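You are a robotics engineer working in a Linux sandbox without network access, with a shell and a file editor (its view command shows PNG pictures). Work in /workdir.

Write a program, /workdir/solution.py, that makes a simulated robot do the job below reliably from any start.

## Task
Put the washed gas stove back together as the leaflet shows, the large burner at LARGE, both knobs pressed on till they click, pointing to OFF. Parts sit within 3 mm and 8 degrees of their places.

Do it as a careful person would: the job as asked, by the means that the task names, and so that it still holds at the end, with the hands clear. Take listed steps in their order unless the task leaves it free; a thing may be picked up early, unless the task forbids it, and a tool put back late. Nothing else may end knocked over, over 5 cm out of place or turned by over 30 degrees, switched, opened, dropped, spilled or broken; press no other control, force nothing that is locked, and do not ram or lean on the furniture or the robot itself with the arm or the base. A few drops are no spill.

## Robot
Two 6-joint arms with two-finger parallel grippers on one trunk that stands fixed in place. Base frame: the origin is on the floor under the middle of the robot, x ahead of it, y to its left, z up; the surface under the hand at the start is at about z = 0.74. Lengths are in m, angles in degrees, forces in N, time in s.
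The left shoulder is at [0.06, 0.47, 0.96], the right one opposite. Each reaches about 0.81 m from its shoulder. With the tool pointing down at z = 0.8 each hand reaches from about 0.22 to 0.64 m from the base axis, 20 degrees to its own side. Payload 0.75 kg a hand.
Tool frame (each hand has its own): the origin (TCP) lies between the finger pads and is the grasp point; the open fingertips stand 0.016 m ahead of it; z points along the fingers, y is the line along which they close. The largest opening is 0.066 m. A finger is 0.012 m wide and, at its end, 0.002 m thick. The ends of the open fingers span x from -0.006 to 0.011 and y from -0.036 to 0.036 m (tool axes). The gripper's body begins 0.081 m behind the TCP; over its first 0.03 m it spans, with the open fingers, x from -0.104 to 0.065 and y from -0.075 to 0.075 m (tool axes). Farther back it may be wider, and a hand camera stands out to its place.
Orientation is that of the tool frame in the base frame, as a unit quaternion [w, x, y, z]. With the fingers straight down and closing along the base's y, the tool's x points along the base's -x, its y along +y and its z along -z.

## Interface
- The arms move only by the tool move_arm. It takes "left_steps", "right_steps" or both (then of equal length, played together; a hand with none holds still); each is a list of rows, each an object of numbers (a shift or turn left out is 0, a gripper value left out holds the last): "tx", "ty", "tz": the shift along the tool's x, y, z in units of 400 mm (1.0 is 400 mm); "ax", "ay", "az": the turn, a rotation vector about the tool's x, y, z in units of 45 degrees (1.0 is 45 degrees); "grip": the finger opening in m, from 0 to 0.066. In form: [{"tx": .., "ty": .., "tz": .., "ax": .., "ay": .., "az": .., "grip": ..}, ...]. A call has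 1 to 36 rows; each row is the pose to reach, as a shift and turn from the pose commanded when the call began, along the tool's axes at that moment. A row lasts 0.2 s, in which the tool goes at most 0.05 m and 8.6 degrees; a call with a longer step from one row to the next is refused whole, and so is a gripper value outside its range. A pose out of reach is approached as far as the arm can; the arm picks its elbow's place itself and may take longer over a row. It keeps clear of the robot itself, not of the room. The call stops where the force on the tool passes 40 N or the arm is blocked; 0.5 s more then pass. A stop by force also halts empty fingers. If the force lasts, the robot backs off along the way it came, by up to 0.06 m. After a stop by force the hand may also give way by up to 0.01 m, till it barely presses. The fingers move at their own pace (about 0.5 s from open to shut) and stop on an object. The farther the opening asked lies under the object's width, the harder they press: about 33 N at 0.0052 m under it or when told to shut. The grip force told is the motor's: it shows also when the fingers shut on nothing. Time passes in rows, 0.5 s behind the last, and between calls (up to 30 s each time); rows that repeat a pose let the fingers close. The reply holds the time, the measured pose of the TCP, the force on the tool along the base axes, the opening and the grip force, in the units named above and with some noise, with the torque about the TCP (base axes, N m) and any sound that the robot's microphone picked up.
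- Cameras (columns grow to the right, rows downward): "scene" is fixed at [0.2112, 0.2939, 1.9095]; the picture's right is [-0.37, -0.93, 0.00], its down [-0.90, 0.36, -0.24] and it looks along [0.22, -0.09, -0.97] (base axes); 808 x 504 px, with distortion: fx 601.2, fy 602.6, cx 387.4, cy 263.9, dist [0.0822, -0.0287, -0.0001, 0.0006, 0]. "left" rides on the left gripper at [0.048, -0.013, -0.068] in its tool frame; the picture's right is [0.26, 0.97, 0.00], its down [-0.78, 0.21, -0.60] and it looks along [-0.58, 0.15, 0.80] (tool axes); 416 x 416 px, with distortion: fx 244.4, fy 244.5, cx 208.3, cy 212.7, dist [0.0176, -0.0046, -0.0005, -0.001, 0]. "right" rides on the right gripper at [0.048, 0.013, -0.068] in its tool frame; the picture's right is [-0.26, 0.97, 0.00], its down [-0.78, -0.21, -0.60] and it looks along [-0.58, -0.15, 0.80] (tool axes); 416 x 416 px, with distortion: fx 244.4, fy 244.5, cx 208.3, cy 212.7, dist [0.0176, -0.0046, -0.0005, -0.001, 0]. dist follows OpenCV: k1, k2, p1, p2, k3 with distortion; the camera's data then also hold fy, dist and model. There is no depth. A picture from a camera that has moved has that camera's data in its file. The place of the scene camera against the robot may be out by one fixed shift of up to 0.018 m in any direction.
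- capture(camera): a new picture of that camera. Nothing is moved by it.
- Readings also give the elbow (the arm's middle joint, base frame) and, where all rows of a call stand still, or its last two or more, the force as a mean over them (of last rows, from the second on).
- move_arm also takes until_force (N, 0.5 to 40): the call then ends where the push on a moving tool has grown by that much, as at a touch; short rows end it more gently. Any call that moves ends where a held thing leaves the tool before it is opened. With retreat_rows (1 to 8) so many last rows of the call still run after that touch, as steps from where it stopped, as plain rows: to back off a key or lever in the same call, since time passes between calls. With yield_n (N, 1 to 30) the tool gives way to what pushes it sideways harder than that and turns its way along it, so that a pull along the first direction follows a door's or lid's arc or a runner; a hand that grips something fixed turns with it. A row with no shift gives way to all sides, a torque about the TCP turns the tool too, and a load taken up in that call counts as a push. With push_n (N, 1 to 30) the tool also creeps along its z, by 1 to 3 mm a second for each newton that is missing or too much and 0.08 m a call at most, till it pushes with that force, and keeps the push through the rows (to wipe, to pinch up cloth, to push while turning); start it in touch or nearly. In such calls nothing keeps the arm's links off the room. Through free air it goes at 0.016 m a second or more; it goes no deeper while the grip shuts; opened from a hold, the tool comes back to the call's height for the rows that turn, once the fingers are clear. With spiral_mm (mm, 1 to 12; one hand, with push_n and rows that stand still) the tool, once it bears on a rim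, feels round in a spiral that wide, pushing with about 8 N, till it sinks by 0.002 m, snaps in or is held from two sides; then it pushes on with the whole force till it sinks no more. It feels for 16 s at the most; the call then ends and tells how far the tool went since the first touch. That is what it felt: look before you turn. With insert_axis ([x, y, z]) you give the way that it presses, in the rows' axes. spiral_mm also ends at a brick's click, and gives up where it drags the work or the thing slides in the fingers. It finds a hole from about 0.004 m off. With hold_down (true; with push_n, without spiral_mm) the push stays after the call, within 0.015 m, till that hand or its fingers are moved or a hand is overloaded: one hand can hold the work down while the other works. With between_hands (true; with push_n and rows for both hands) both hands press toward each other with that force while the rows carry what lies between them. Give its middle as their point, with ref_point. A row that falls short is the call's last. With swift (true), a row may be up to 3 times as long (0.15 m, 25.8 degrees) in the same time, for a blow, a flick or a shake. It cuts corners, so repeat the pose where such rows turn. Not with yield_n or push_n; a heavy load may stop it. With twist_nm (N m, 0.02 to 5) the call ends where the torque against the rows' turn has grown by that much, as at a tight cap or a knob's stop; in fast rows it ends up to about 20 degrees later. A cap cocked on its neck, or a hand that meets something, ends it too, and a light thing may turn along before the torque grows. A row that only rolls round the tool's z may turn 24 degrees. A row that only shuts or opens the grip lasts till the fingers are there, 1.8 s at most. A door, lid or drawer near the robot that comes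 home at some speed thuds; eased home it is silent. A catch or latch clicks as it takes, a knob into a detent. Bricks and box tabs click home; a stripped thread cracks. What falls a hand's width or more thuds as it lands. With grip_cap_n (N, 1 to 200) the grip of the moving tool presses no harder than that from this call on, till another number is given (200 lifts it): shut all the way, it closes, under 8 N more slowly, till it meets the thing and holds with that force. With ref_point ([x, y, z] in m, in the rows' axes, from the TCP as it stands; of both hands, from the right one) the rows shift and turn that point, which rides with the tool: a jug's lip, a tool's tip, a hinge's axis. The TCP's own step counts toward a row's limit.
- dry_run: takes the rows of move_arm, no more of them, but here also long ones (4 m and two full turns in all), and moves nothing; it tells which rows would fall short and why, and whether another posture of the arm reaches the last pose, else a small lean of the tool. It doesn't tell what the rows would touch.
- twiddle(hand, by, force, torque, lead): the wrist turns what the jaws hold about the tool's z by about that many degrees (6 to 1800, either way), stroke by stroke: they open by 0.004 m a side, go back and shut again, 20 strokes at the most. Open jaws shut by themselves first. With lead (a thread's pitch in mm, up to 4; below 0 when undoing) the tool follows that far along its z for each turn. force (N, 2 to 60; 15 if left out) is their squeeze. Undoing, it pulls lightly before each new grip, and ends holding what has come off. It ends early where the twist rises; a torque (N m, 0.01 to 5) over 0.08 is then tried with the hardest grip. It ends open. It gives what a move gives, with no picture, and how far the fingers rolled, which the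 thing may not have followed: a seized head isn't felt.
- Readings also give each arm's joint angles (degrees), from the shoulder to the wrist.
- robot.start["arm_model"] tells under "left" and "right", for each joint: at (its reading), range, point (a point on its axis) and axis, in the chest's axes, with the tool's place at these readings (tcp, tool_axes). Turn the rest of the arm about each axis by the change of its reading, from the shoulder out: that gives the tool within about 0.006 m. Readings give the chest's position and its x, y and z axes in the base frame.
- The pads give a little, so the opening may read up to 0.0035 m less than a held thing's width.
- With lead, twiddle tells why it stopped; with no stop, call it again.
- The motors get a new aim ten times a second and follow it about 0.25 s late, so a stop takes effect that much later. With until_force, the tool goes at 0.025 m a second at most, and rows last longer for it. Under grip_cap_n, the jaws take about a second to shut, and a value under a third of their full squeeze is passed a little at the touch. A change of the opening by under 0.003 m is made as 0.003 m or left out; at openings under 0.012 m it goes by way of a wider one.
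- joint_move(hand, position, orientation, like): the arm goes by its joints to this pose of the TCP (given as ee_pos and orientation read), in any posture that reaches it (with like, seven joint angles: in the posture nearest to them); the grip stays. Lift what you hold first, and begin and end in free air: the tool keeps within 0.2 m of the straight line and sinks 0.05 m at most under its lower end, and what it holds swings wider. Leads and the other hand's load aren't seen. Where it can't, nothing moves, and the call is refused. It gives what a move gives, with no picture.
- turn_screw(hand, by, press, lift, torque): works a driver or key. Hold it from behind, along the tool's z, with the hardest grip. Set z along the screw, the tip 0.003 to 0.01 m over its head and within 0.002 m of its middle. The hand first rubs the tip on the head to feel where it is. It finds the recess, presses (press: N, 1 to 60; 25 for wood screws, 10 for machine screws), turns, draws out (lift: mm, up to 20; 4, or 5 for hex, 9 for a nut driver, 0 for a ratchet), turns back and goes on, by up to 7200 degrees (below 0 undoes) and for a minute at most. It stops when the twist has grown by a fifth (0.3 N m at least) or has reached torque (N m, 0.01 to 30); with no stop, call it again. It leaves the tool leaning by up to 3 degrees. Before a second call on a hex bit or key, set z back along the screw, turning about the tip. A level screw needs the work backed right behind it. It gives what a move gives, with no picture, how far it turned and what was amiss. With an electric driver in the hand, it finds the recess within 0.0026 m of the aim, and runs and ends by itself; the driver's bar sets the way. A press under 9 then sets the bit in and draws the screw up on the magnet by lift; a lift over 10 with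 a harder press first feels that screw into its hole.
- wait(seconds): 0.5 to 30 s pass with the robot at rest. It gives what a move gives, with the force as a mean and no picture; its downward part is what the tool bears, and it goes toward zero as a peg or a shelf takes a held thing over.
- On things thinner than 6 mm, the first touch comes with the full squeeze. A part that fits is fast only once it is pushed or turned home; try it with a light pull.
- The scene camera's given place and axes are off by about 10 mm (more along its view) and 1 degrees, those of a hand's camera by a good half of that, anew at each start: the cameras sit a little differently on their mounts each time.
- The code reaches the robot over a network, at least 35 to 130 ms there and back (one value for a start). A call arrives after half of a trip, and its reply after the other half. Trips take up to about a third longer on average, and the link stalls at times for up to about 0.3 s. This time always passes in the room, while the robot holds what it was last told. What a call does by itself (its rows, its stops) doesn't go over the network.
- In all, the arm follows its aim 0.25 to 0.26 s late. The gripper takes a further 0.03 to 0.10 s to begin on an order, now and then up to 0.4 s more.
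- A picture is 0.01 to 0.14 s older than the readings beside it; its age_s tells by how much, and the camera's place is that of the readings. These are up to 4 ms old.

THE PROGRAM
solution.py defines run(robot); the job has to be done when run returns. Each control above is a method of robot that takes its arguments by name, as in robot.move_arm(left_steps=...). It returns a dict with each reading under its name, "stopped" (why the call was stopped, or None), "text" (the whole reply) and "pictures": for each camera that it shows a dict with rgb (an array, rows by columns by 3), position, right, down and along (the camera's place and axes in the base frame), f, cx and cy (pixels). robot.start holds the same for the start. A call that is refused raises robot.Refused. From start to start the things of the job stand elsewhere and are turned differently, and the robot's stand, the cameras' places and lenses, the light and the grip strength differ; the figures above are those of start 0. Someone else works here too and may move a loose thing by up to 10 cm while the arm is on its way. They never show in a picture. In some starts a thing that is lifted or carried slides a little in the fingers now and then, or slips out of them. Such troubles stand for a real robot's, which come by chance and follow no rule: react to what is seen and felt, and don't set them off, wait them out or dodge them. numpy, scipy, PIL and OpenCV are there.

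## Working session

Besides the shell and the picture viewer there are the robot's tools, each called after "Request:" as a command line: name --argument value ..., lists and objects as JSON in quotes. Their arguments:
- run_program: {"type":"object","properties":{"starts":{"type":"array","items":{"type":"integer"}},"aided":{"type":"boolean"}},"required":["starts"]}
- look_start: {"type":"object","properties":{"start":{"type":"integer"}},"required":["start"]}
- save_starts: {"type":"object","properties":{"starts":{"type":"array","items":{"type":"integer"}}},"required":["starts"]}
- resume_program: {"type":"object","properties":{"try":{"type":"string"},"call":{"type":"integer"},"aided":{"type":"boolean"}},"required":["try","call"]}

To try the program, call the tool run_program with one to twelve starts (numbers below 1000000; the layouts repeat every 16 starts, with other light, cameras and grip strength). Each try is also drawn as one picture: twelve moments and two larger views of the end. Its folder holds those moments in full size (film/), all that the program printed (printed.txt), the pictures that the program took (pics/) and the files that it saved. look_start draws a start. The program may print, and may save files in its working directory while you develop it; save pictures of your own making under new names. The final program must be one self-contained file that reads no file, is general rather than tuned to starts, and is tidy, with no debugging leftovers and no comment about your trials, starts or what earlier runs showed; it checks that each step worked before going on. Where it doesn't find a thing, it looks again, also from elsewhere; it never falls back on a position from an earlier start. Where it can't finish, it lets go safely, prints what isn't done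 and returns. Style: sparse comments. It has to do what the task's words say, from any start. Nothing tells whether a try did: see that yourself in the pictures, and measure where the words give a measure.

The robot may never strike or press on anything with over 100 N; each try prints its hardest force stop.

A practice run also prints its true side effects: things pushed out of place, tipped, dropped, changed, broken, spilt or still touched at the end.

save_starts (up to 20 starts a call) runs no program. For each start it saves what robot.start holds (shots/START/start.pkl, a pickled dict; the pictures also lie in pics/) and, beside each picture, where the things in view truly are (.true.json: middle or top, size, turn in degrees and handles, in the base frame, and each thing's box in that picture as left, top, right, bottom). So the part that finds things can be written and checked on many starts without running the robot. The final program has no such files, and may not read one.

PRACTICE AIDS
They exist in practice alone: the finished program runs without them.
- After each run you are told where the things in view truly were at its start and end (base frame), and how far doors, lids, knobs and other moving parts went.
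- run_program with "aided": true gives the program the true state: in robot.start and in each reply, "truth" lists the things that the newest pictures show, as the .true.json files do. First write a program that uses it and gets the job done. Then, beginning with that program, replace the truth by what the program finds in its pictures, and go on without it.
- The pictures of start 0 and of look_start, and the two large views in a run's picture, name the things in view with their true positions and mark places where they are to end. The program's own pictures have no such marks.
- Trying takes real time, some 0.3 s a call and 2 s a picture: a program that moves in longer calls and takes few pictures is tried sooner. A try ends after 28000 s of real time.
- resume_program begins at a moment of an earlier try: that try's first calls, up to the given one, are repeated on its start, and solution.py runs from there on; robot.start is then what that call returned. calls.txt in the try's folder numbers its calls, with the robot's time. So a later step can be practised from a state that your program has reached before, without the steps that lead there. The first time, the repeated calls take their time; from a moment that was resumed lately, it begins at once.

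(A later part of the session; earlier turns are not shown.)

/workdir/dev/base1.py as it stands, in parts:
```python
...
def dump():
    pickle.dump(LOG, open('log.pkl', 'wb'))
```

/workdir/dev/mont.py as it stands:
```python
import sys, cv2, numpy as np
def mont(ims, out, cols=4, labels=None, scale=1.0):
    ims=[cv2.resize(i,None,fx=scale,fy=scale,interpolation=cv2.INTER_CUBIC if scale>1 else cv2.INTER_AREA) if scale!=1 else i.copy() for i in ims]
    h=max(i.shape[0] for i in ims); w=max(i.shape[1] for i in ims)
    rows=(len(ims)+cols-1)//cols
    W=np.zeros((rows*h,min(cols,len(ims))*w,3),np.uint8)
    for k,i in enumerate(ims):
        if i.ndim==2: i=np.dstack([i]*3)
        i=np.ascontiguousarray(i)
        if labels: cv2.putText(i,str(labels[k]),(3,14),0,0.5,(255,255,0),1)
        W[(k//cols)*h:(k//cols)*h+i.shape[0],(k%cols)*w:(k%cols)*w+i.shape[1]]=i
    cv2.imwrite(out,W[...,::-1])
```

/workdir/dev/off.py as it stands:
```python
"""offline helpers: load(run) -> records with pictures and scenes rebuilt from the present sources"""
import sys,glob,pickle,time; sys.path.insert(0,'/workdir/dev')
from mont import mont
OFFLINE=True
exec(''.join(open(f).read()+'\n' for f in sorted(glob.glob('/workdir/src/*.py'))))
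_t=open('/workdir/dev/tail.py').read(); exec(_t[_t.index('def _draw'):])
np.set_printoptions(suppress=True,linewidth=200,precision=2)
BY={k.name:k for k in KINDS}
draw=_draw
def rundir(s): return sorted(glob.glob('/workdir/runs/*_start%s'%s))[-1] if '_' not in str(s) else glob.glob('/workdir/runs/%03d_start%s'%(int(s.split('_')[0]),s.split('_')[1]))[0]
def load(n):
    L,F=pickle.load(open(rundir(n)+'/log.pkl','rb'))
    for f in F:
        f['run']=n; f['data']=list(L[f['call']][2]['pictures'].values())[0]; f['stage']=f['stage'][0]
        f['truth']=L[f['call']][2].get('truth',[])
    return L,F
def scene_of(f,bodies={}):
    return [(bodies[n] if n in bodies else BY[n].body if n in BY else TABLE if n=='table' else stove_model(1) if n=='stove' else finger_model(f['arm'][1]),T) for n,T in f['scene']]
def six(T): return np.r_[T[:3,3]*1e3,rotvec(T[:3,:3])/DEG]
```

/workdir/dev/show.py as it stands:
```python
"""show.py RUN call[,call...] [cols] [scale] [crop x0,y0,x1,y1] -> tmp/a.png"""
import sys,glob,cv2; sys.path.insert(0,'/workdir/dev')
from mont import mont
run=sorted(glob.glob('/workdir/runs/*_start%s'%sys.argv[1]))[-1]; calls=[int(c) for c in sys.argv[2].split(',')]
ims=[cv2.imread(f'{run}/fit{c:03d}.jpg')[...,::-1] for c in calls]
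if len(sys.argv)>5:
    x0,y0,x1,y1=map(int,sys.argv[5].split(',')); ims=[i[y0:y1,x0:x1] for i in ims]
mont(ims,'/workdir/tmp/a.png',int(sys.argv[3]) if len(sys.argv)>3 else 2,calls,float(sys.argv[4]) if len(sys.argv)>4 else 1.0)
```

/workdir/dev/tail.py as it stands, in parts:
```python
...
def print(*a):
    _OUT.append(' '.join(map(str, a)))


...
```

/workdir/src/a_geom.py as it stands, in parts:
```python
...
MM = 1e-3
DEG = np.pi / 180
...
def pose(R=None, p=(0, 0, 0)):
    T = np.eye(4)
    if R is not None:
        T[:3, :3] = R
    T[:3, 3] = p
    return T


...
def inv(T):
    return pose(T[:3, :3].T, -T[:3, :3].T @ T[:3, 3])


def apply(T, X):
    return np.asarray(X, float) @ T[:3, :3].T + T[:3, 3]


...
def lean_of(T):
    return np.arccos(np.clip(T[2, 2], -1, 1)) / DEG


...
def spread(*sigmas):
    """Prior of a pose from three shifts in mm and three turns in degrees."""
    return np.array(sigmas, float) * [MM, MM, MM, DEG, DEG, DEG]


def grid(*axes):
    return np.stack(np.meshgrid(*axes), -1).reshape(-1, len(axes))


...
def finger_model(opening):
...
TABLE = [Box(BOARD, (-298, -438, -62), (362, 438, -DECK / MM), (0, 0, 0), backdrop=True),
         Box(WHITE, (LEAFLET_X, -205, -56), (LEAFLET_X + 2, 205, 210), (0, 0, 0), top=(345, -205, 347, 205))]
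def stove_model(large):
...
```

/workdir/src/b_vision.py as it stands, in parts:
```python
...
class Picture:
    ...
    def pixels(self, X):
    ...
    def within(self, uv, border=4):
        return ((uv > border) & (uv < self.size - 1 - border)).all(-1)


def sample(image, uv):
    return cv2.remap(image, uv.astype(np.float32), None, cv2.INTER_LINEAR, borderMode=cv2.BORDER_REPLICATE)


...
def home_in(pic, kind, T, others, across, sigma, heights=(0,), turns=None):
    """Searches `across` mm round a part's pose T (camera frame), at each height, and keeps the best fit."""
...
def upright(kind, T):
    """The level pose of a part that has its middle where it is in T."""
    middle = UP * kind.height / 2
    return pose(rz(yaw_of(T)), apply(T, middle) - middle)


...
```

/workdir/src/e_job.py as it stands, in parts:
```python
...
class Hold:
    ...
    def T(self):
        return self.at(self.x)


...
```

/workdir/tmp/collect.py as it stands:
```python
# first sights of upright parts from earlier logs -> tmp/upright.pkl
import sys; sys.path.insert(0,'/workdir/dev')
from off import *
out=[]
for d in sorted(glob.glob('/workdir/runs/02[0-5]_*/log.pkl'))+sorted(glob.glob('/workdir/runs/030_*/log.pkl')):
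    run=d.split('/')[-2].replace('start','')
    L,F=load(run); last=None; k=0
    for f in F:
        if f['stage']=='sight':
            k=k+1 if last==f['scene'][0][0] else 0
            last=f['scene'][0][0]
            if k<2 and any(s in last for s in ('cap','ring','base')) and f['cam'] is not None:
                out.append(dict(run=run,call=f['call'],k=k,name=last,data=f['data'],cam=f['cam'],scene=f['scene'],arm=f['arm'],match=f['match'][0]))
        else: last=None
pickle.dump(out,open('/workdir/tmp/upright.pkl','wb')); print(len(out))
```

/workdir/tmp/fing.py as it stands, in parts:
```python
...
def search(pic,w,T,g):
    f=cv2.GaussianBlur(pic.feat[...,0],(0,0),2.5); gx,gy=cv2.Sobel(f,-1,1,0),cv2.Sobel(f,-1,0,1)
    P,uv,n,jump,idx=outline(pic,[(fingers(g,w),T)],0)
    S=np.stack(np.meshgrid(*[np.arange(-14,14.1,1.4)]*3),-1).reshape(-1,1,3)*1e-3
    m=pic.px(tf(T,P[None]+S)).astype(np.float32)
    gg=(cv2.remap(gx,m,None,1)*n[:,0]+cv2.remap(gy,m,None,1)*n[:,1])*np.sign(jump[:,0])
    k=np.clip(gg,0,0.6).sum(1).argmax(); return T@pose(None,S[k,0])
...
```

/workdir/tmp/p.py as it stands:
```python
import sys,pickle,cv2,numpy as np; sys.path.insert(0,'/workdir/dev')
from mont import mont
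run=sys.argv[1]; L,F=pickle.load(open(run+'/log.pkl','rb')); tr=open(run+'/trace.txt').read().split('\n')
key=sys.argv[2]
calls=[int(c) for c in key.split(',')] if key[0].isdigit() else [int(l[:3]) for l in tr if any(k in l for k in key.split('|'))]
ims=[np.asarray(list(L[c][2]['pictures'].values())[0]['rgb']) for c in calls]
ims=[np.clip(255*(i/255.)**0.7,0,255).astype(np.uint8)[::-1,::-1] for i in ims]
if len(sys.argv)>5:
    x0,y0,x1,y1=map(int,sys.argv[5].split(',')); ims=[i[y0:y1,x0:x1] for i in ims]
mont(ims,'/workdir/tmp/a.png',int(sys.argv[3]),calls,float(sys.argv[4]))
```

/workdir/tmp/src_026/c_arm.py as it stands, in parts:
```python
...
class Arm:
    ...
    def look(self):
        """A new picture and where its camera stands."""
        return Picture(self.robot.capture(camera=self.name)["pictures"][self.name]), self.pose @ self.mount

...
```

```bash
cd /workdir; cat > tmp/q.py <<'E'
import sys; sys.path.insert(0,'/workdir/dev')
from off import *
np.set_printoptions(suppress=True,precision=2,linewidth=200)
for run,a,b,side in (('031_start5602',44,57,'left'),('031_start5603',66,71,'left'),('031_start5603',109,118,'left'),('031_start5605',142,154,'left')):
    L,F=pickle.load(open(f'/workdir/runs/{run}/log.pkl','rb')); print(run)
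    for i in range(a,b):
        n,kw,r=L[i]
        if n=='capture': continue
        w,*xyz=r[side+'_orientation']; T=pose(Rotation.from_quat([*xyz,w]).as_matrix(),r[side+'_ee_pos'])
        print(i,len(kw.get(side+'_steps',[])),T[:3,3]*1e3,r[side+'_contact_force'],r[side+'_moment'],r[side+'_joint angles'],r[side+'_gripper_width'],'tilt %.1f'%(180-lean_of(T)),'roll %.1f'%(np.arcsin(T[2,1])/DEG))
E
python3 tmp/q.py
```

```text
031_start5602
44 7 [319.2 449.4 769.6] [0.0, 0.0, -0.8] [0.01, -0.06, -0.05] [29.6, 39.5, 0.0, 116.2, -34.7, 75.7, 160.4] 0.0659 tilt 56.5 roll 2.7
45 4 [317.9 449.9 771.6] [0.0, 0.0, -1.2] [-0.04, -0.06, -0.02] [29.6, 39.5, 0.0, 116.1, -34.5, 76.4, 160.4] 0.0659 tilt 57.0 roll 2.9
46 4 [318.  449.9 768.8] [0.1, 0.1, -0.2] [0.02, -0.01, 0.02] [29.6, 39.9, 0.0, 116.1, -34.6, 75.9, 160.2] 0.0659 tilt 56.9 roll 3.1
48 4 [321.8 446.5 769.3] [-1.0, 0.1, 0.5] [-0.04, -0.02, -0.02] [29.9, 39.9, 0.0, 115.4, -34.6, 76.0, 160.2] 0.0659 tilt 56.5 roll 2.6
49 4 [321.7 446.6 769.6] [0.5, -0.2, -1.2] [-0.06, -0.02, -0.02] [29.9, 39.8, 0.0, 115.4, -34.6, 76.1, 160.2] 0.0659 tilt 56.5 roll 2.7
50 4 [321.6 446.7 769.8] [1.3, 0.6, -1.9] [-0.07, -0.01, -0.02] [29.9, 39.8, 0.0, 115.4, -34.6, 76.1, 160.2] 0.0659 tilt 56.5 roll 2.7
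52 4 [317.7 447.9 769.4] [-1.1, 0.3, -0.6] [-0.04, -0.03, 0.0] [29.9, 39.8, 0.0, 116.0, -34.4, 76.1, 160.2] 0.0659 tilt 56.8 roll 3.1
53 4 [318.  447.5 769. ] [0.1, 0.3, -0.8] [0.08, 0.0, 0.0] [29.9, 39.8, 0.0, 116.0, -34.3, 75.9, 160.2] 0.0659 tilt 56.7 roll 3.1
55 5 [319.7 441.2 765.6] [0.7, 0.5, -0.4] [0.0, -0.01, 0.02] [30.7, 40.7, 0.0, 114.8, -33.7, 76.2, 160.0] 0.0659 tilt 56.6 roll 3.2
031_start5603
66 7 [458.  321.6 763.1] [0.2, -0.3, -0.9] [0.02, 0.02, 0.02] [-1.8, 42.1, 0.0, 108.3, 69.8, 58.9, -144.3] 0.0661 tilt 53.5 roll -0.3
68 5 [459.9 328.5 764.6] [-0.2, -0.1, -0.8] [0.04, -0.02, -0.03] [-2.9, 42.1, 0.0, 108.3, 69.9, 59.4, -144.7] 0.0661 tilt 54.0 roll -0.3
70 3 [460.3 329.3 764.4] [-0.7, 0.2, 0.3] [0.03, 0.0, 0.04] [-3.0, 42.0, 0.0, 108.3, 69.7, 59.4, -144.5] 0.0 tilt 53.9 roll -0.4
031_start5603
109 7 [460.7 -26.1 765. ] [0.6, -0.1, 1.7] [-0.01, -0.11, -0.03] [40.2, 57.5, 0.0, 71.4, 79.0, 38.0, -108.9] 0.0619 tilt 54.1 roll -0.5
111 4 [461.4 -25.1 770.1] [0.5, -0.2, -0.8] [-0.01, -0.05, 0.02] [40.2, 56.6, 0.0, 72.4, 79.8, 37.4, -109.7] 0.0619 tilt 54.5 roll -0.1
112 4 [460.9 -24.5 766.4] [1.7, -1.4, -1.8] [0.02, -0.03, -0.01] [40.2, 57.0, 0.0, 72.2, 79.3, 37.4, -109.1] 0.0619 tilt 53.9 roll -0.2
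114 5 [465.1 -16.4 768.5] [1.3, -1.0, -0.8] [0.0, 0.01, 0.0] [39.1, 56.4, 0.0, 73.4, 80.3, 38.2, -110.8] 0.0619 tilt 54.5 roll -0.4
115 4 [463.2 -16.6 768.6] [0.7, -1.2, -1.3] [0.0, 0.01, 0.02] [39.1, 56.4, 0.0, 73.4, 80.1, 38.6, -110.8] 0.0619 tilt 54.4 roll -0.5
117 3 [462.4 -15.9 768.2] [-0.4, -0.8, -0.2] [-0.01, -0.02, -0.03] [39.1, 56.4, 0.0, 73.4, 79.7, 38.9, -110.7] 0.0 tilt 54.4 roll -0.5
031_start5605
142 7 [341.7 148.7 774.1] [-0.6, 0.7, -0.2] [-0.02, 0.01, -0.04] [69.6, 49.6, 0.0, 88.8, -50.9, 78.9, 143.8] 0.066 tilt 56.3 roll -1.8
143 4 [341.6 148.7 774.2] [-0.3, 0.6, 0.5] [-0.02, 0.01, -0.02] [69.6, 49.6, 0.0, 88.8, -50.9, 78.9, 143.9] 0.066 tilt 56.3 roll -1.8
144 4 [341.6 148.8 774.3] [1.4, -1.9, -1.3] [0.02, 0.02, -0.01] [69.6, 49.6, 0.0, 88.8, -50.9, 78.9, 143.9] 0.066 tilt 56.3 roll -1.8
146 4 [339.2 143.5 775.8] [0.2, 0.5, 0.4] [-0.07, 0.0, 0.01] [70.1, 49.8, 0.0, 87.8, -50.6, 79.5, 143.7] 0.066 tilt 56.3 roll -2.1
148 5 [340.7 149.  774.1] [0.9, -2.2, -0.2] [0.0, 0.01, 0.04] [69.7, 49.5, 0.0, 89.0, -50.9, 78.8, 143.8] 0.066 tilt 56.2 roll -1.7
150 4 [338.5 143.2 775.4] [-0.3, 0.6, 1.1] [-0.09, -0.01, 0.01] [70.2, 49.9, 0.0, 87.7, -50.4, 79.6, 143.7] 0.066 tilt 56.3 roll -2.1
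151 4 [339.2 144.  776.4] [-0.8, 1.6, -0.3] [-0.09, 0.05, 0.01] [70.2, 49.9, 0.0, 87.7, -50.6, 80.0, 143.7] 0.066 tilt 56.7 roll -2.1
152 4 [339.6 144.  772.9] [1.3, -1.1, -0.9] [0.02, 0.01, 0.02] [70.2, 50.4, 0.0, 87.7, -50.9, 79.6, 143.9] 0.066 tilt 56.8 roll -1.9
```

```bash
cd /workdir; python3 dev/show.py 5603 65,67,69,110,113,116 3 0.9 180,340,660,760; cp tmp/a.png tmp/b.png;  python3 dev/show.py 5605 141,145,147,149,153,336 3 0.9 180,340,660,760
```

```text
(no output)
```

View /workdir/tmp/b.png

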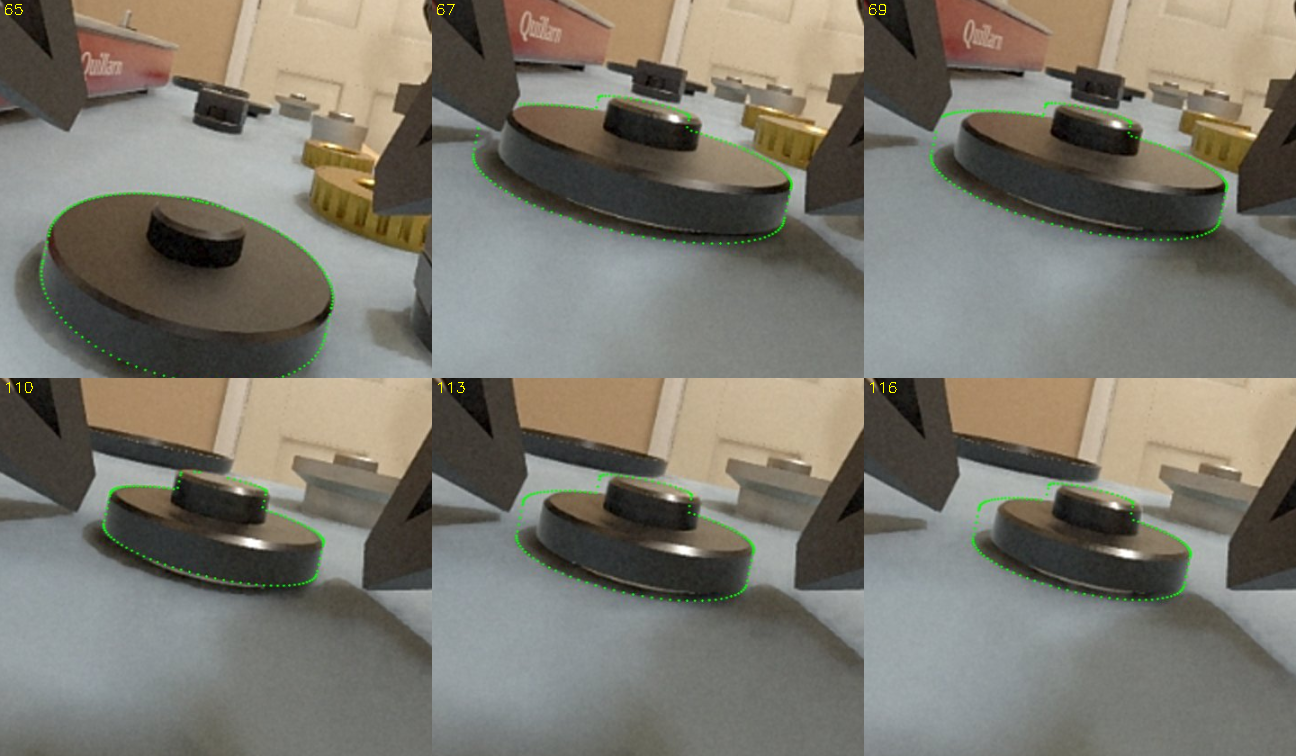

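View /workdir/tmp/a.png

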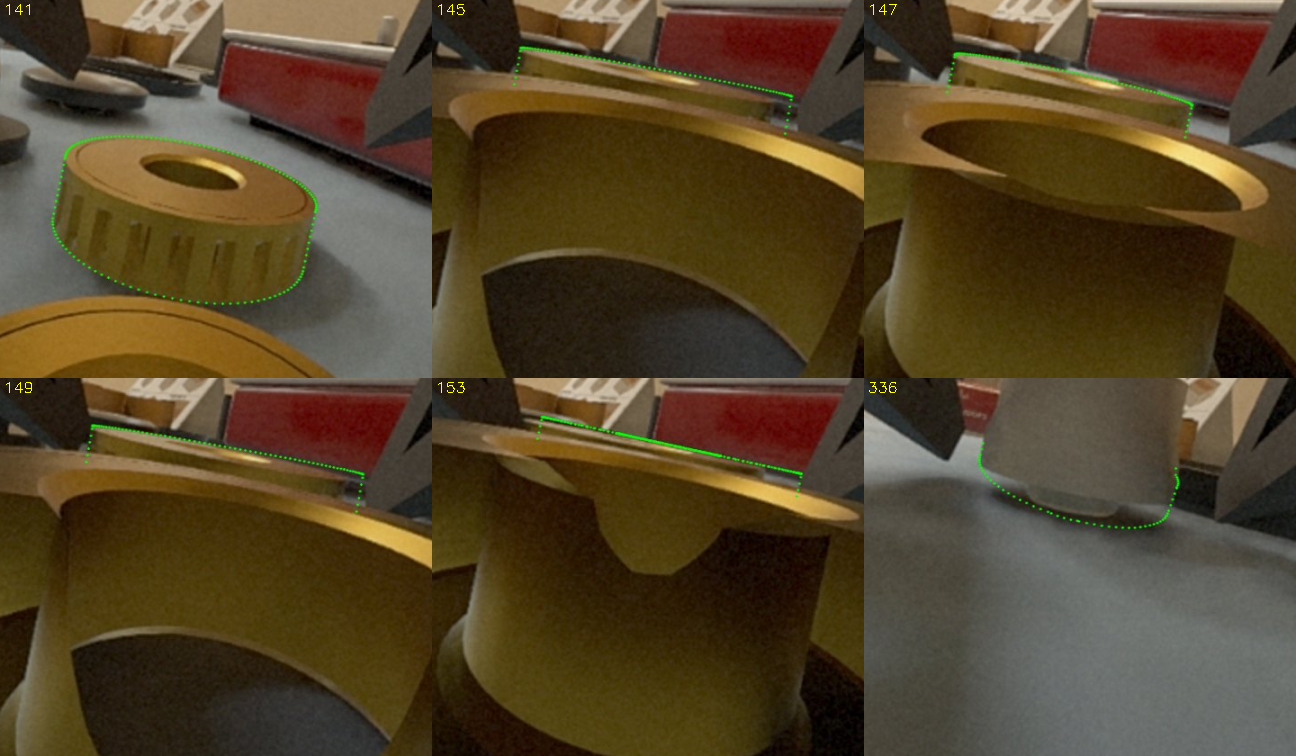

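```bash
cd /workdir; cat > tmp/q.py <<'E'
import glob,re,numpy as np,collections
R=collections.defaultdict(list)
for f in sorted(glob.glob('/workdir/runs/0[23]*/trace.txt')):
    cur=None
    for l in open(f):
        m=re.match(r'\s*\d+ PICK (.*) (left|right) tilt (\d+)',l)
        if m: cur=[m[1],int(m[3]),[]]; R[(int(m[3]),'pan' if 'drip' in m[1] else 'sup' if 'support' in m[1] else 'knob' if 'knob' in m[1] else m[1].split()[-1])].append(cur)
        m=re.search(r'sight .*pad \[(.*)\] m',l)
        if m and cur: cur[2].append([float(v) for v in m[1].split()])
for k in sorted(R):
    if k[1] in('cap','ring','base','knob') and k[0]>=30:
        e=[np.hypot(*c[2][2][:2]) for c in R[k] if len(c[2])>2]
        if e: print(k,len(e),np.sort(np.round(e,1))[::-1][:14].tolist(),'looks',np.mean([len(c[2]) for c in R[k]]).round(1))
E
python3 tmp/q.py
```

```text
(30, 'base') 25 [9.9, 9.3, 9.3, 9.2, 3.1, 2.2, 1.3, 1.3, 1.2, 1.1, 1.0, 1.0, 1.0, 0.9] looks 3.5
(30, 'cap') 10 [3.0, 1.3, 1.1, 0.8, 0.5, 0.4, 0.3, 0.3, 0.3, 0.3] looks 3.1
(30, 'knob') 4 [1.6, 1.1, 0.7, 0.3] looks 3.2
(30, 'ring') 10 [1.2, 1.1, 1.0, 0.8, 0.6, 0.4, 0.4, 0.4, 0.4, 0.1] looks 2.8
(35, 'base') 20 [15.1, 9.5, 7.7, 7.4, 7.3, 6.6, 5.7, 3.6, 1.2, 0.9, 0.8, 0.8, 0.7, 0.7] looks 3.9
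(35, 'cap') 4 [3.2, 1.3, 1.0, 0.6] looks 3.2
(35, 'knob') 4 [1.0, 1.0, 0.4, 0.2] looks 3.8
(35, 'ring') 8 [2.0, 1.8, 1.6, 1.1, 1.0, 0.9, 0.7, 0.1] looks 3.1
(40, 'base') 1 [0.6] looks 3.0
(40, 'cap') 1 [0.4] looks 3.0
(45, 'base') 7 [2.3, 1.5, 1.5, 0.9, 0.8, 0.7, 0.4] looks 3.1
(45, 'cap') 3 [1.9, 1.1, 0.4] looks 2.5
(45, 'ring') 6 [3.2, 1.3, 1.2, 0.5, 0.3, 0.2] looks 3.7
(50, 'cap') 1 [1.0] looks 3.0
(54, 'base') 6 [1.5, 1.1, 0.9, 0.7, 0.5, 0.3] looks 2.9
(54, 'cap') 11 [7.5, 3.0, 2.7, 1.7, 1.6, 1.4, 1.3, 1.0, 0.7, 0.6, 0.3] looks 3.5
(54, 'ring') 17 [5.3, 3.1, 2.8, 2.4, 1.9, 1.7, 1.6, 1.1, 1.0, 0.9, 0.9, 0.8, 0.7, 0.7] looks 3.6
(57, 'base') 12 [1.6, 1.6, 1.4, 1.3, 0.8, 0.7, 0.6, 0.6, 0.5, 0.4, 0.4, 0.1] looks 3.2
(57, 'cap') 10 [8.4, 4.3, 4.2, 2.0, 1.1, 1.0, 0.6, 0.5, 0.4, 0.4] looks 3.8
(57, 'knob') 3 [1.2, 1.0, 0.6] looks 3.0
(57, 'ring') 2 [3.6, 0.7] looks 3.5
```

```bash
cd /workdir; cat > tmp/q2.py <<'E'
import glob,re,numpy as np
for f in sorted(glob.glob('/workdir/runs/0[23]*/trace.txt')):
    cur=None; out=[]
    for l in open(f):
        m=re.match(r'\s*\d+ PICK (.*) (left|right) tilt (\d+)',l)
        if m: cur=[m[1],int(m[3]),[],[]]; out.append(cur)
        m=re.search(r'(\d+)\s+sight .* z (\S+) pad \[(.*)\] m (\S+)',l)
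        if m and cur: cur[2].append((int(m[1]),[float(v) for v in m[3].split()],m[4]))
        if cur and ('hold' in l or 'MISS' in l or '!!' in l) and len(cur[3])<1: cur[3].append(l.strip()[:80])
    for c in out:
        if len(c[2])>2 and c[1]<50 and max(np.hypot(*s[1][:2]) for s in c[2][2:])>5 and any(k in c[0] for k in('base','cap','ring')): print(f.split('/')[-2],c[0],c[1],c[2][1:],c[3])
E
python3 tmp/q2.py
```

```text
022_start171 large burner cap 18 [(320, [-5.9, -6.3, 32.1], '0.36/60'), (323, [-5.5, -5.2, 12.6], '0.27/70'), (325, [3.4, -4.4, 15.3], '0.30/60'), (327, [3.4, -3.9, 9.5], '0.29/62'), (329, [3.0, -2.5, 13.6], '0.31/60')] []
022_start171 large burner cap 18 [(390, [-4.8, -6.2, 32.0], '0.35/60'), (393, [-4.2, -5.4, 8.5], '0.26/74'), (395, [4.6, -2.9, 16.9], '0.32/62'), (398, [-1.2, -2.0, 8.8], '0.28/66'), (400, [5.4, 6.6, 13.2], '0.28/65')] []
022_start171 large burner cap 18 [(433, [-5.4, -6.5, 32.0], '0.35/60'), (436, [-4.9, -4.8, 9.1], '0.25/72'), (438, [4.6, -1.2, 13.5], '0.31/61'), (441, [3.2, -3.9, 12.3], '0.35/60'), (443, [0.8, -2.3, 15.5], '0.27/67')] []
022_start171 large burner cap 18 [(476, [-5.9, -5.6, 33.2], '0.35/60'), (479, [-5.1, -6.2, 8.1], '0.29/73'), (481, [3.6, -0.7, 16.8], '0.28/64'), (483, [0.1, -3.7, 9.1], '0.30/61'), (487, [2.0, -3.5, 16.3], '0.31/61')] []
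022_start171 large burner cap 18 [(546, [-4.4, -6.7, 35.5], '0.35/57'), (549, [-5.7, 1.9, 0.8], '0.66/72'), (551, [7.0, -5.5, 26.0], '0.30/56'), (555, [-3.4, -5.6, 6.8], '0.26/73'), (557, [5.3, 1.0, 16.6], '0.30/61')] []
022_start171 large burner cap 18 [(592, [-1.3, -4.1, 27.0], '0.34/62'), (595, [1.7, -3.2, 2.1], '0.61/78'), (597, [-3.2, -3.4, 27.6], '0.32/62'), (601, [-4.5, -2.8, 7.8], '0.26/73'), (604, [6.5, 5.6, 13.1], '0.31/59')] []
022_start171 large burner cap 18 [(639, [-5.6, -6.4, 32.1], '0.33/60'), (641, [-4.3, -5.1, 10.5], '0.28/73'), (643, [2.7, -3.5, 16.6], '0.30/60'), (647, [3.8, 0.0, 10.2], '0.32/58'), (649, [1.1, -5.0, 15.5], '0.32/59')] []
022_start171 large burner cap 18 [(684, [-6.3, -7.0, 34.5], '0.36/55'), (687, [-6.3, -4.4, 8.7], '0.25/72'), (689, [4.9, -1.0, 16.8], '0.31/61'), (691, [-1.6, -4.3, 8.4], '0.29/65'), (694, [6.1, 2.7, 11.0], '0.31/59')] []
022_start171 large burner cap 18 [(728, [-6.7, -6.1, 33.9], '0.38/57'), (730, [-8.5, -2.0, 5.0], '0.54/91'), (732, [5.6, -3.0, 21.0], '0.32/57'), (734, [-4.9, -4.4, 11.1], '0.27/72'), (737, [3.4, -3.4, 16.9], '0.31/59')] []
024_start194 small burner base 35 [(171, [-2.3, -2.4, 42.7], '0.34/70'), (175, [-2.4, 6.2, 22.6], '0.28/45'), (178, [-1.4, 5.0, 22.4], '0.34/45'), (181, [-1.0, 1.5, 22.0], '0.31/45')] []
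024_start194 small burner base 35 [(195, [-2.0, -0.7, 44.7], '0.34/69'), (197, [-2.4, 7.0, 22.4], '0.31/46'), (201, [-1.4, 4.0, 22.1], '0.32/46'), (204, [-0.5, 0.1, 20.8], '0.29/43')] []
024_start194 small burner base 35 [(270, [-1.7, -3.1, 41.5], '0.35/67'), (272, [-3.4, -1.3, 19.4], '0.28/45'), (274, [-0.9, 6.8, 21.8], '0.28/46'), (277, [0.0, 4.4, 22.3], '0.33/44'), (281, [-1.0, 3.3, 21.8], '0.30/42')] []
024_start194 small burner base 35 [(296, [-2.0, -0.0, 45.6], '0.32/74'), (299, [-2.7, 7.2, 22.7], '0.28/48'), (303, [-0.7, 4.2, 23.4], '0.30/44'), (305, [-0.4, 2.2, 22.3], '0.29/45')] []
024_start194 small burner base 35 [(335, [-2.9, 3.2, 50.0], '0.34/77'), (339, [-4.9, 5.4, 15.8], '0.28/51')] ['342   MISS sight the small burner base is not where it was m 0.37/36']
024_start201 small burner base 30 [(196, [9.1, 8.9, 31.8], '0.54/109'), (198, [6.8, 6.3, 25.6], '0.27/104'), (200, [1.8, 1.2, 22.1], '0.50/116')] []
024_start201 small burner base 30 [(237, [9.3, 8.6, 32.5], '0.54/107'), (241, [7.1, 5.8, 26.0], '0.27/99'), (243, [3.1, 3.0, 22.3], '0.49/117'), (247, [-0.4, 0.3, 23.5], '0.49/117')] []
024_start201 small burner base 35 [(264, [10.2, 10.6, 35.5], '0.53/112'), (267, [4.2, 3.8, 28.3], '0.45/114'), (271, [3.0, 3.5, 26.5], '0.25/100'), (273, [3.2, 3.5, 19.8], '0.45/108'), (276, [0.3, 1.0, 20.1], '0.41/115')] []
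024_start201 small burner base 30 [(293, [7.5, 5.3, 36.2], '0.47/104'), (296, [7.1, 6.0, 25.0], '0.51/116'), (298, [2.3, 1.8, 25.5], '0.25/112'), (302, [1.0, 1.9, 21.3], '0.49/116')] []
024_start201 small burner base 35 [(320, [10.6, 8.1, 40.4], '0.44/106'), (324, [7.8, 5.4, 25.5], '0.49/112'), (327, [3.8, 3.3, 23.7], '0.42/113'), (331, [2.7, 2.9, 21.9], '0.44/113'), (335, [0.9, 1.5, 21.5], '0.41/115')] []
024_start201 small burner base 35 [(352, [5.9, 1.3, 43.0], '0.56/69'), (354, [11.6, 9.6, 23.0], '0.52/15'), (356, [6.3, 5.3, 21.5], '0.46/114'), (358, [1.7, 2.5, 21.6], '0.43/114')] []
024_start201 small burner base 30 [(376, [5.7, 6.6, 36.3], '0.57/102'), (380, [7.6, 6.3, 26.4], '0.27/101'), (384, [5.0, 5.1, 23.5], '0.28/103'), (388, [-0.1, -0.5, 20.0], '0.45/116')] []
```

```bash
cd /workdir; cat > tmp/exl.py <<'E'
import sys; sys.path.insert(0,'/workdir/dev')
from off import *
def others_of(e): return [(BY[n].body if n in BY else TABLE if n=='table' else stove_model(1) if n=='stove' else finger_model(e['opening']),T) for n,T in e['others']]
def examples(pat='03[1-9]'):
    E=[]
    for f in sorted(glob.glob('/workdir/runs/%s_*/ex.pkl'%pat)):
        for e in pickle.load(open(f,'rb')): e['run']=f.split('/')[-2][-4:]; E.append(e)
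    return E
E
cat > tmp/u1.py <<'E'
exec(open('/workdir/tmp/exl.py').read())
ims=[];labs=[]
for meant in (0,1):
  for e in examples():
    if 'ring' not in e['name'] or e['meant']!=meant: continue
    kind=BY[e['name']]; pic=Picture(e['data'])
    T,fit=home_in(pic,kind,e['T'],others_of(e),18,spread(4,4,3,1,1,6),(-4,0,4))
    eye=inv(T)[:3,3]; a0=np.arctan2(eye[1],eye[0])
    a=a0+np.linspace(-1,1,300); z=np.linspace(14.8,-2,100)*MM
    P=np.stack(np.broadcast_arrays(kind.radius*np.cos(a)[None],kind.radius*np.sin(a)[None],z[:,None]),-1)
    im=sample(pic.rgb,pic.pixels(apply(T,P))).astype(float); im=np.clip(im/np.percentile(im[12:88],97)*255,0,255).astype(np.uint8)
    im[[12,88],::6]=(0,0,255)
    ims.append(im); labs.append('%s %d m%d el%.0f'%(e['run'],e['call'],meant,np.arctan2(eye[2],np.hypot(*eye[:2])-kind.radius)/DEG))
mont(ims,'/workdir/tmp/a.png',3,labs,1.3)
E
python3 tmp/u1.py
```

```text
(no output)
```

View /workdir/tmp/a.png

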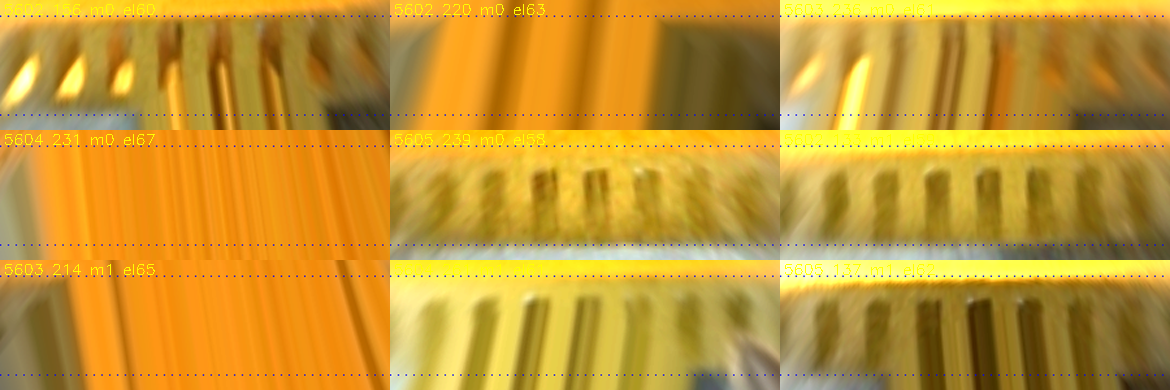

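```bash
cd /workdir; cat > tmp/u2.py <<'E'
exec(open('/workdir/tmp/exl.py').read())
U=pickle.load(open('/workdir/tmp/upright.pkl','rb'))
S=[]
for u in U:
    if u['run'] in ('022_171','024_194','024_201') and u['match']<0.6: continue
    S.append(dict(name=u['name'],run=u['run'],call=u['call'],k=u['k'],data=u['data'],T=u['scene'][0][1],others=u['scene'][1:],opening=u['arm'][1],meant=0))
for e in examples():
    if (e['run'],e['call'])==('5605',239): e['meant']=1
    if (e['run'],e['call']) in (('5602',280),('5603',284)): e['meant']=2
    if (e['run'],e['call']) in (('5604',351),('5602',220),('5604',231)): continue
    e['k']=0; S.append(e)
# second sights of the righting picks
for d in sorted(glob.glob('/workdir/runs/031_*')):
    L,F=load(d.split('/')[-1].replace('start','')); tr=open(d+'/trace.txt').read().split('\n')
    for i,l in enumerate(tr):
        if l.startswith('RIGHT') and 'meant 1' in tr[i-1]:
            name=' '.join(tr[i+1].split()[2:-4]); c=[int(x[:3]) for x in tr[i+2:i+5] if 'sight' in x and 'MISS' not in x][:2]
            for k,call in enumerate(c):
                f=[f for f in F if f['call']==call][0]
                S.append(dict(name=name,run=d[-4:],call=call,k=k,data=f['data'],T=f['scene'][0][1],others=f['scene'][1:],opening=f['arm'][1],meant=1))
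for s in S: s['data']={k:v for k,v in s['data'].items()}
pickle.dump(S,open('/workdir/tmp/lies.pkl','wb')); print(len(S))
import collections; print(collections.Counter((s['name'].split()[-1],s['meant'],s['k']) for s in S))
E
python3 tmp/u2.py; rm tmp/upright.pkl
cat > tmp/u3.py <<'E'
exec(open('/workdir/tmp/exl.py').read())
S=pickle.load(open('/workdir/tmp/lies.pkl','rb'))
R={0:[],1:[]}
for e in S:
    if 'ring' not in e['name'] or e['meant']==2 or e['k']==0: continue
    kind=BY[e['name']]; pic=Picture(e['data']); T=e['T']
    eye=inv(T)[:3,3]; a=np.arctan2(eye[1],eye[0])+np.linspace(-0.8,0.8,100); z=np.arange(0,14.1,0.5)*MM
    P=np.stack(np.broadcast_arrays(kind.radius*np.cos(a)[None],kind.radius*np.sin(a)[None],z[:,None]),-1)
    uv=pic.pixels(apply(T,P)); im=np.log(sample(pic.look[...,0],uv)+0.05)
    im=im-cv2.blur(im,(17,1))
    ref=im[15:19].mean(0); prof=im@ref/(ref@ref)
    R[e['meant']].append((e['run'],e['call'],e['name'][:5],np.arctan2(eye[2],np.hypot(*eye[:2])-kind.radius)/DEG,pic.within(uv).mean(),ref.std(),prof))
np.set_printoptions(precision=1)
for m in (1,0):
    for r in R[m][:: 1 if m else 4]: print(m,*r[:3],'el %.0f in %.2f sd %.3f'%r[3:6],(r[6][14:]*10).round().astype(int))
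print(np.sort([r[6][21:23].mean() for r in R[0]]).round(2).tolist()); print(np.sort([r[6][21:23].mean() for r in R[1]]).round(2).tolist())
E
python3 tmp/u3.py
```

```text
Traceback (most recent call last):
  File "/workdir/tmp/u2.py", line 14, in <module>
    L,F=load(d.split('/')[-1].replace('start','')); tr=open(d+'/trace.txt').read().split('\n')
        ~~~~^^^^^^^^^^^^^^^^^^^^^^^^^^^^^^^^^^^^^^
  File "/workdir/dev/off.py", line 14, in load
    f['run']=n; f['data']=list(L[f['call']][2]['pictures'].values())[0]; f['stage']=f['stage'][0]
                                                                                    ~~~~~~~~~~^^^
IndexError: list index out of range
Traceback (most recent call last):
  File "/workdir/tmp/u3.py", line 2, in <module>
    S=pickle.load(open('/workdir/tmp/lies.pkl','rb'))
                  ~~~~^^^^^^^^^^^^^^^^^^^^^^^^^^^^^^
FileNotFoundError: [Errno 2] No such file or directory: '/workdir/tmp/lies.pkl'
```

```bash
cd /workdir; sed -i "s/f\['stage'\]=f\['stage'\]\[0\]/f['stage']=(f['stage'] or ['examine'])[0]/" dev/off.py; sed -i "s#runs/030_\*/log.pkl#runs/030_*/log.pkl#" tmp/collect.py; python3 tmp/collect.py; python3 tmp/u2.py; rm tmp/upright.pkl; python3 tmp/u3.py
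```

```text
535
547
Counter({('base', 0, 0): 105, ('base', 0, 1): 91, ('ring', 0, 0): 78, ('ring', 0, 1): 76, ('cap', 0, 0): 76, ('cap', 0, 1): 72, ('cap', 1, 0): 12, ('ring', 1, 0): 8, ('base', 1, 0): 8, ('cap', 1, 1): 6, ('base', 2, 0): 5, ('base', 1, 1): 4, ('ring', 2, 0): 3, ('ring', 1, 1): 3})
1 5602 137 large el 29 in 1.00 sd 0.136 [ 9 10 10 10 10 10  7  1  0  0  1  0  1  1  0]
1 5603 218 small el 32 in 1.00 sd 0.114 [ 9  9 10 11 10 10  6  0  0  0  0  0  0 -1 -1]
1 5605 141 large el 30 in 1.00 sd 0.135 [ 9 10 10 10 10 10  6  0  0 -1  0  0  0  0 -1]
0 020_125 225 large el 68 in 1.00 sd 0.118 [13 14 12  9  6  4  3  2  1  0  0  0  0  0  0]
0 020_125 307 small el 50 in 1.00 sd 0.112 [ 9  9 10 11 10  9  8  7  5  3  1  0  0  0  0]
0 020_131 221 small el 34 in 1.00 sd 0.089 [11 11 11 10  8  7  6  5  4  2  1  0  0  0  1]
0 020_138 178 large el 61 in 1.00 sd 0.078 [ 8 10 11 10  9  7  5  4  3  1  0  0  0  0  0]
0 021_144 176 large el 68 in 1.00 sd 0.098 [16 15 12  8  5  4  3  3  3  2  1  0  0  0  0]
0 021_149 181 large el 62 in 1.00 sd 0.093 [ 9 11 11 10  8  7  6  4  3  1  0  0  0  0  0]
0 021_152 165 large el 67 in 1.00 sd 0.095 [14 14 11  9  6  4  3  2  1  1  0  0  0  0  0]
0 021_156 153 large el 65 in 1.00 sd 0.091 [ 9 11 11  9  8  7  6  4  3  2  0 -1  0  0  0]
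0 021_159 172 small el 61 in 1.00 sd 0.079 [10 11 10 10  9  8  7  6  5  4  2  1  0  0  0]
0 022_168 236 small el 57 in 1.00 sd 0.108 [10 11 10 10  9  8  7  6  5  4  2  0  0  0  0]
0 022_171 253 small el 59 in 1.00 sd 0.190 [ 9 10 11 10  9  7  6  5  4  4  3  2  1  0  0]
0 023_179 266 small el 29 in 1.00 sd 0.086 [12 11 10 10  9  8  8  7  5  3  1  1  0  0  0]
0 023_183 228 small el 56 in 1.00 sd 0.106 [12 12 11 10  8  7  5  4  3  2  1  0  0  0  0]
0 023_188 199 small el 54 in 1.00 sd 0.098 [10 10 10 10  9  9  8  7  6  4  2  1  0  0  0]
0 024_197 293 large el 66 in 1.00 sd 0.078 [10 12 11  9  8  6  5  3  2  1  0 -1 -1  0  0]
0 024_205 323 small el 53 in 1.00 sd 0.064 [ 8 10 10 10 10  9  8  7  6  4  2  1  0  0  0]
0 025_200 192 large el 66 in 1.00 sd 0.107 [11 12 11  9  7  6  5  3  2  1  0  0  0  1  1]
0 025_201 262 small el 58 in 1.00 sd 0.116 [10 10 10 10 10  9  8  7  5  3  0 -1  0  0  0]
0 030_5600 99 large el 32 in 1.00 sd 0.116 [11 11 10 10  9  8  7  7  6  4  3  1  0  0  0]
[0.029999999329447746, 0.03999999910593033, 0.05999999865889549, 0.07000000029802322, 0.07999999821186066, 0.11999999731779099, 0.12999999523162842, 0.18000000715255737, 0.2199999988079071, 0.23999999463558197, 0.2800000011920929, 0.2800000011920929, 0.28999999165534973, 0.3199999928474426, 0.3400000035762787, 0.3700000047683716, 0.3700000047683716, 0.3700000047683716, 0.38999998569488525, 0.4000000059604645, 0.4000000059604645, 0.4099999964237213, 0.4099999964237213, 0.4399999976158142, 0.44999998807907104, 0.44999998807907104, 0.44999998807907104, 0.44999998807907104, 0.46000000834465027, 0.4699999988079071, 0.47999998927116394, 0.5, 0.5099999904632568, 0.5099999904632568, 0.5099999904632568, 0.5199999809265137, 0.5299999713897705, 0.5400000214576721, 0.550000011920929, 0.550000011920929, 0.550000011920929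, 0.5600000023841858, 0.5699999928474426, 0.5699999928474426, 0.5699999928474426, 0.5699999928474426, 0.5799999833106995, 0.5799999833106995, 0.5899999737739563, 0.5899999737739563, 0.5899999737739563, 0.5899999737739563, 0.6000000238418579, 0.6100000143051147, 0.6100000143051147, 0.6100000143051147, 0.6200000047683716, 0.6200000047683716, 0.6299999952316284, 0.6299999952316284, 0.6299999952316284, 0.6499999761581421, 0.6499999761581421, 0.6600000262260437, 0.6600000262260437, 0.6899999976158142, 0.7099999785423279, 0.7099999785423279, 0.7300000190734863, 0.7300000190734863, 0.7400000095367432, 0.75, 0.7799999713897705, 0.8399999737739563, 0.8500000238418579, 0.8500000238418579]
[0.009999999776482582, 0.029999999329447746, 0.05999999865889549]
```

```bash
cd /workdir; cat >> tmp/u3.py <<'E'
print(sorted((int(r[3]),round(float(r[6][21:23].mean()),2)) for r in R[0]))
E
python3 tmp/u3.py | tail -1
cat > tmp/u4.py <<'E'
exec(open('/workdir/tmp/exl.py').read())
S=pickle.load(open('/workdir/tmp/lies.pkl','rb'))
def ridge(pic,T,r,z):
    a=np.arange(48)*np.pi/24; rr=(r+np.arange(-4,4.1,0.5))*MM
    best=0
    P=np.stack(np.broadcast_arrays(rr[:,None]*np.cos(a),rr[:,None]*np.sin(a),z*MM),-1)
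    for d in grid(np.arange(-2,2.1,0.5),np.arange(-2,2.1,0.5),[0])*MM:
        im=np.log(sample(pic.look[...,0],pic.pixels(apply(T,P+d)))+0.05)
        g=np.abs(im[2:]-im[:-2])
        best=max(best,np.median(g[7])/(np.median(g[[0,1,2,-3,-2,-1]])+0.01))
    return best
for what,r,z in (('cap',9,15.5),('base',15.5,29.6)):
  R={}
  for e in S:
    if what not in e['name'] or e['meant']==2: continue
    kind=BY[e['name']]; pic=Picture(e['data'])
    if e['meant']==0 and e['call']%2: continue
    T,fit=home_in(pic,kind.falls[0],e['T'],others_of(e),12,spread(4,4,3,1,1,6),(-4,0,4))
    R.setdefault((e['k'],e['meant']),[]).append(round(float(ridge(pic,T,r,z)),1))
  for k in sorted(R): print(what,k,sorted(R[k]))
E
python3 tmp/u4.py
```

```text
[(29, 0.59), (30, 0.62), (31, 0.63), (32, 0.51), (33, 0.48), (34, 0.55), (36, 0.65), (38, 0.51), (39, 0.45), (39, 0.59), (39, 0.75), (41, 0.74), (46, 0.53), (47, 0.73), (49, 0.54), (49, 0.58), (50, 0.5), (50, 0.57), (52, 0.52), (53, 0.39), (53, 0.55), (53, 0.57), (53, 0.61), (53, 0.65), (53, 0.66), (54, 0.41), (55, 0.71), (55, 0.71), (56, 0.37), (56, 0.6), (56, 0.66), (56, 0.69), (56, 0.84), (57, 0.44), (57, 0.45), (57, 0.61), (58, 0.34), (58, 0.46), (58, 0.59), (59, 0.47), (59, 0.59), (60, 0.45), (60, 0.57), (60, 0.58), (60, 0.61), (61, 0.32), (61, 0.55), (62, 0.22), (62, 0.37), (62, 0.4), (62, 0.45), (62, 0.62), (62, 0.78), (64, 0.28), (64, 0.37), (64, 0.4), (64, 0.63), (64, 0.73), (65, 0.57), (66, 0.18), (66, 0.24), (66, 0.29), (66, 0.41), (66, 0.56), (66, 0.85), (66, 0.85), (67, 0.12), (68, 0.08), (68, 0.13), (68, 0.28), (69, 0.04), (70, 0.06), (70, 0.07), (70, 0.51), (71, 0.03), (71, 0.63)]
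cap (0, 0) [0.6, 0.6, 0.7, 0.7, 0.8, 0.8, 0.9, 0.9, 0.9, 0.9, 0.9, 0.9, 1.0, 1.0, 1.0, 1.0, 1.0, 1.0, 1.0, 1.0, 1.0, 1.0, 1.0, 1.1, 1.1, 1.1, 1.1, 1.1, 1.1, 1.1, 1.1, 1.1, 1.1, 1.1, 1.1, 1.1, 1.2, 1.2, 1.2, 1.2, 1.2, 1.3, 1.3]
cap (0, 1) [1.8, 2.3, 2.5, 2.9, 3.0, 3.3, 4.2, 4.3, 6.9, 9.5, 9.6, 12.9]
cap (1, 0) [0.5, 0.7, 0.7, 0.8, 0.8, 0.8, 0.9, 0.9, 0.9, 0.9, 1.0, 1.0, 1.0, 1.0, 1.0, 1.0, 1.0, 1.0, 1.1, 1.1, 1.1, 1.1, 1.1, 1.1, 1.1, 1.1, 1.1, 1.2, 1.2, 1.3, 1.3, 1.3, 1.3, 1.3, 1.4, 2.1]
cap (1, 1) [2.7, 6.0, 7.2, 8.3, 9.1, 13.7]
base (0, 0) [0.4, 0.5, 0.5, 0.5, 0.5, 0.6, 0.6, 0.6, 0.6, 0.6, 0.6, 0.6, 0.6, 0.6, 0.6, 0.6, 0.7, 0.7, 0.7, 0.7, 0.7, 0.7, 0.7, 0.7, 0.7, 0.7, 0.7, 0.8, 0.8, 0.8, 0.8, 0.8, 0.8, 0.9, 0.9, 0.9, 0.9, 1.0, 1.0, 1.0, 1.0, 1.0, 1.1, 1.1, 1.2, 1.2, 1.2, 1.2, 1.3, 1.4, 1.4, 1.5, 1.5]
base (0, 1) [4.7, 5.6, 5.9, 5.9, 6.2, 6.4, 7.4, 8.9]
base (1, 0) [0.4, 0.5, 0.5, 0.5, 0.5, 0.5, 0.5, 0.6, 0.6, 0.6, 0.6, 0.6, 0.6, 0.6, 0.7, 0.7, 0.7, 0.7, 0.7, 0.7, 0.7, 0.7, 0.7, 0.8, 0.8, 0.8, 0.8, 0.8, 0.8, 0.8, 0.9, 0.9, 0.9, 0.9, 1.0, 1.0, 1.1, 1.1, 1.1, 1.2, 1.2, 1.3, 1.3, 1.3, 1.4, 1.4, 1.5, 1.7, 1.9, 2.0]
base (1, 1) [1.2, 1.4, 2.2, 3.3]
```

```bash
cd /workdir; python3 dev/show.py 5604 345,374 2 0.7; cp tmp/a.png tmp/b.png; sed -n '/TIP large flame/,/TIP small flame/p' runs/031_start5603/trace.txt | cut -c1-60 | tail -12;  python3 tmp/p.py runs/031_start5603 144,170 2 1.2
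```

```text
TIP large flame ring left t1 54 t2 -36 [461.5 200.4 773.2]
123 PICK large flame ring left tilt 54 t=343
126   sight [ 0.   0.  -0.1] z -0.2 pad [ 4.5  2.5 83.2] m 0
128   sight [ 0.   0.  -1.2] z -1.2 pad [-1.9 -2.4 34.3] m 0
130   sight [ 0.   0.  -0.9] z -1.0 pad [-0.3 -0.4 10.9] m 0
133   hold [-0.4  0.1 -1.4 -0.2  4.7  0. ] lean 4.9 w 51.4 m
144 SEARCH large flame ring [470.3 207.8 774.1] []
162 survey [('drip pan', 531, -240), ('drip pan', 520, 445),
MISS list index out of range
170 SEARCH large flame ring [470.3 207.8 774.1] []
188 survey [('drip pan', 531, -240), ('drip pan', 520, 445),
TIP small flame ring left t1 54 t2 -60 [469.2 174.2 792.7]
```

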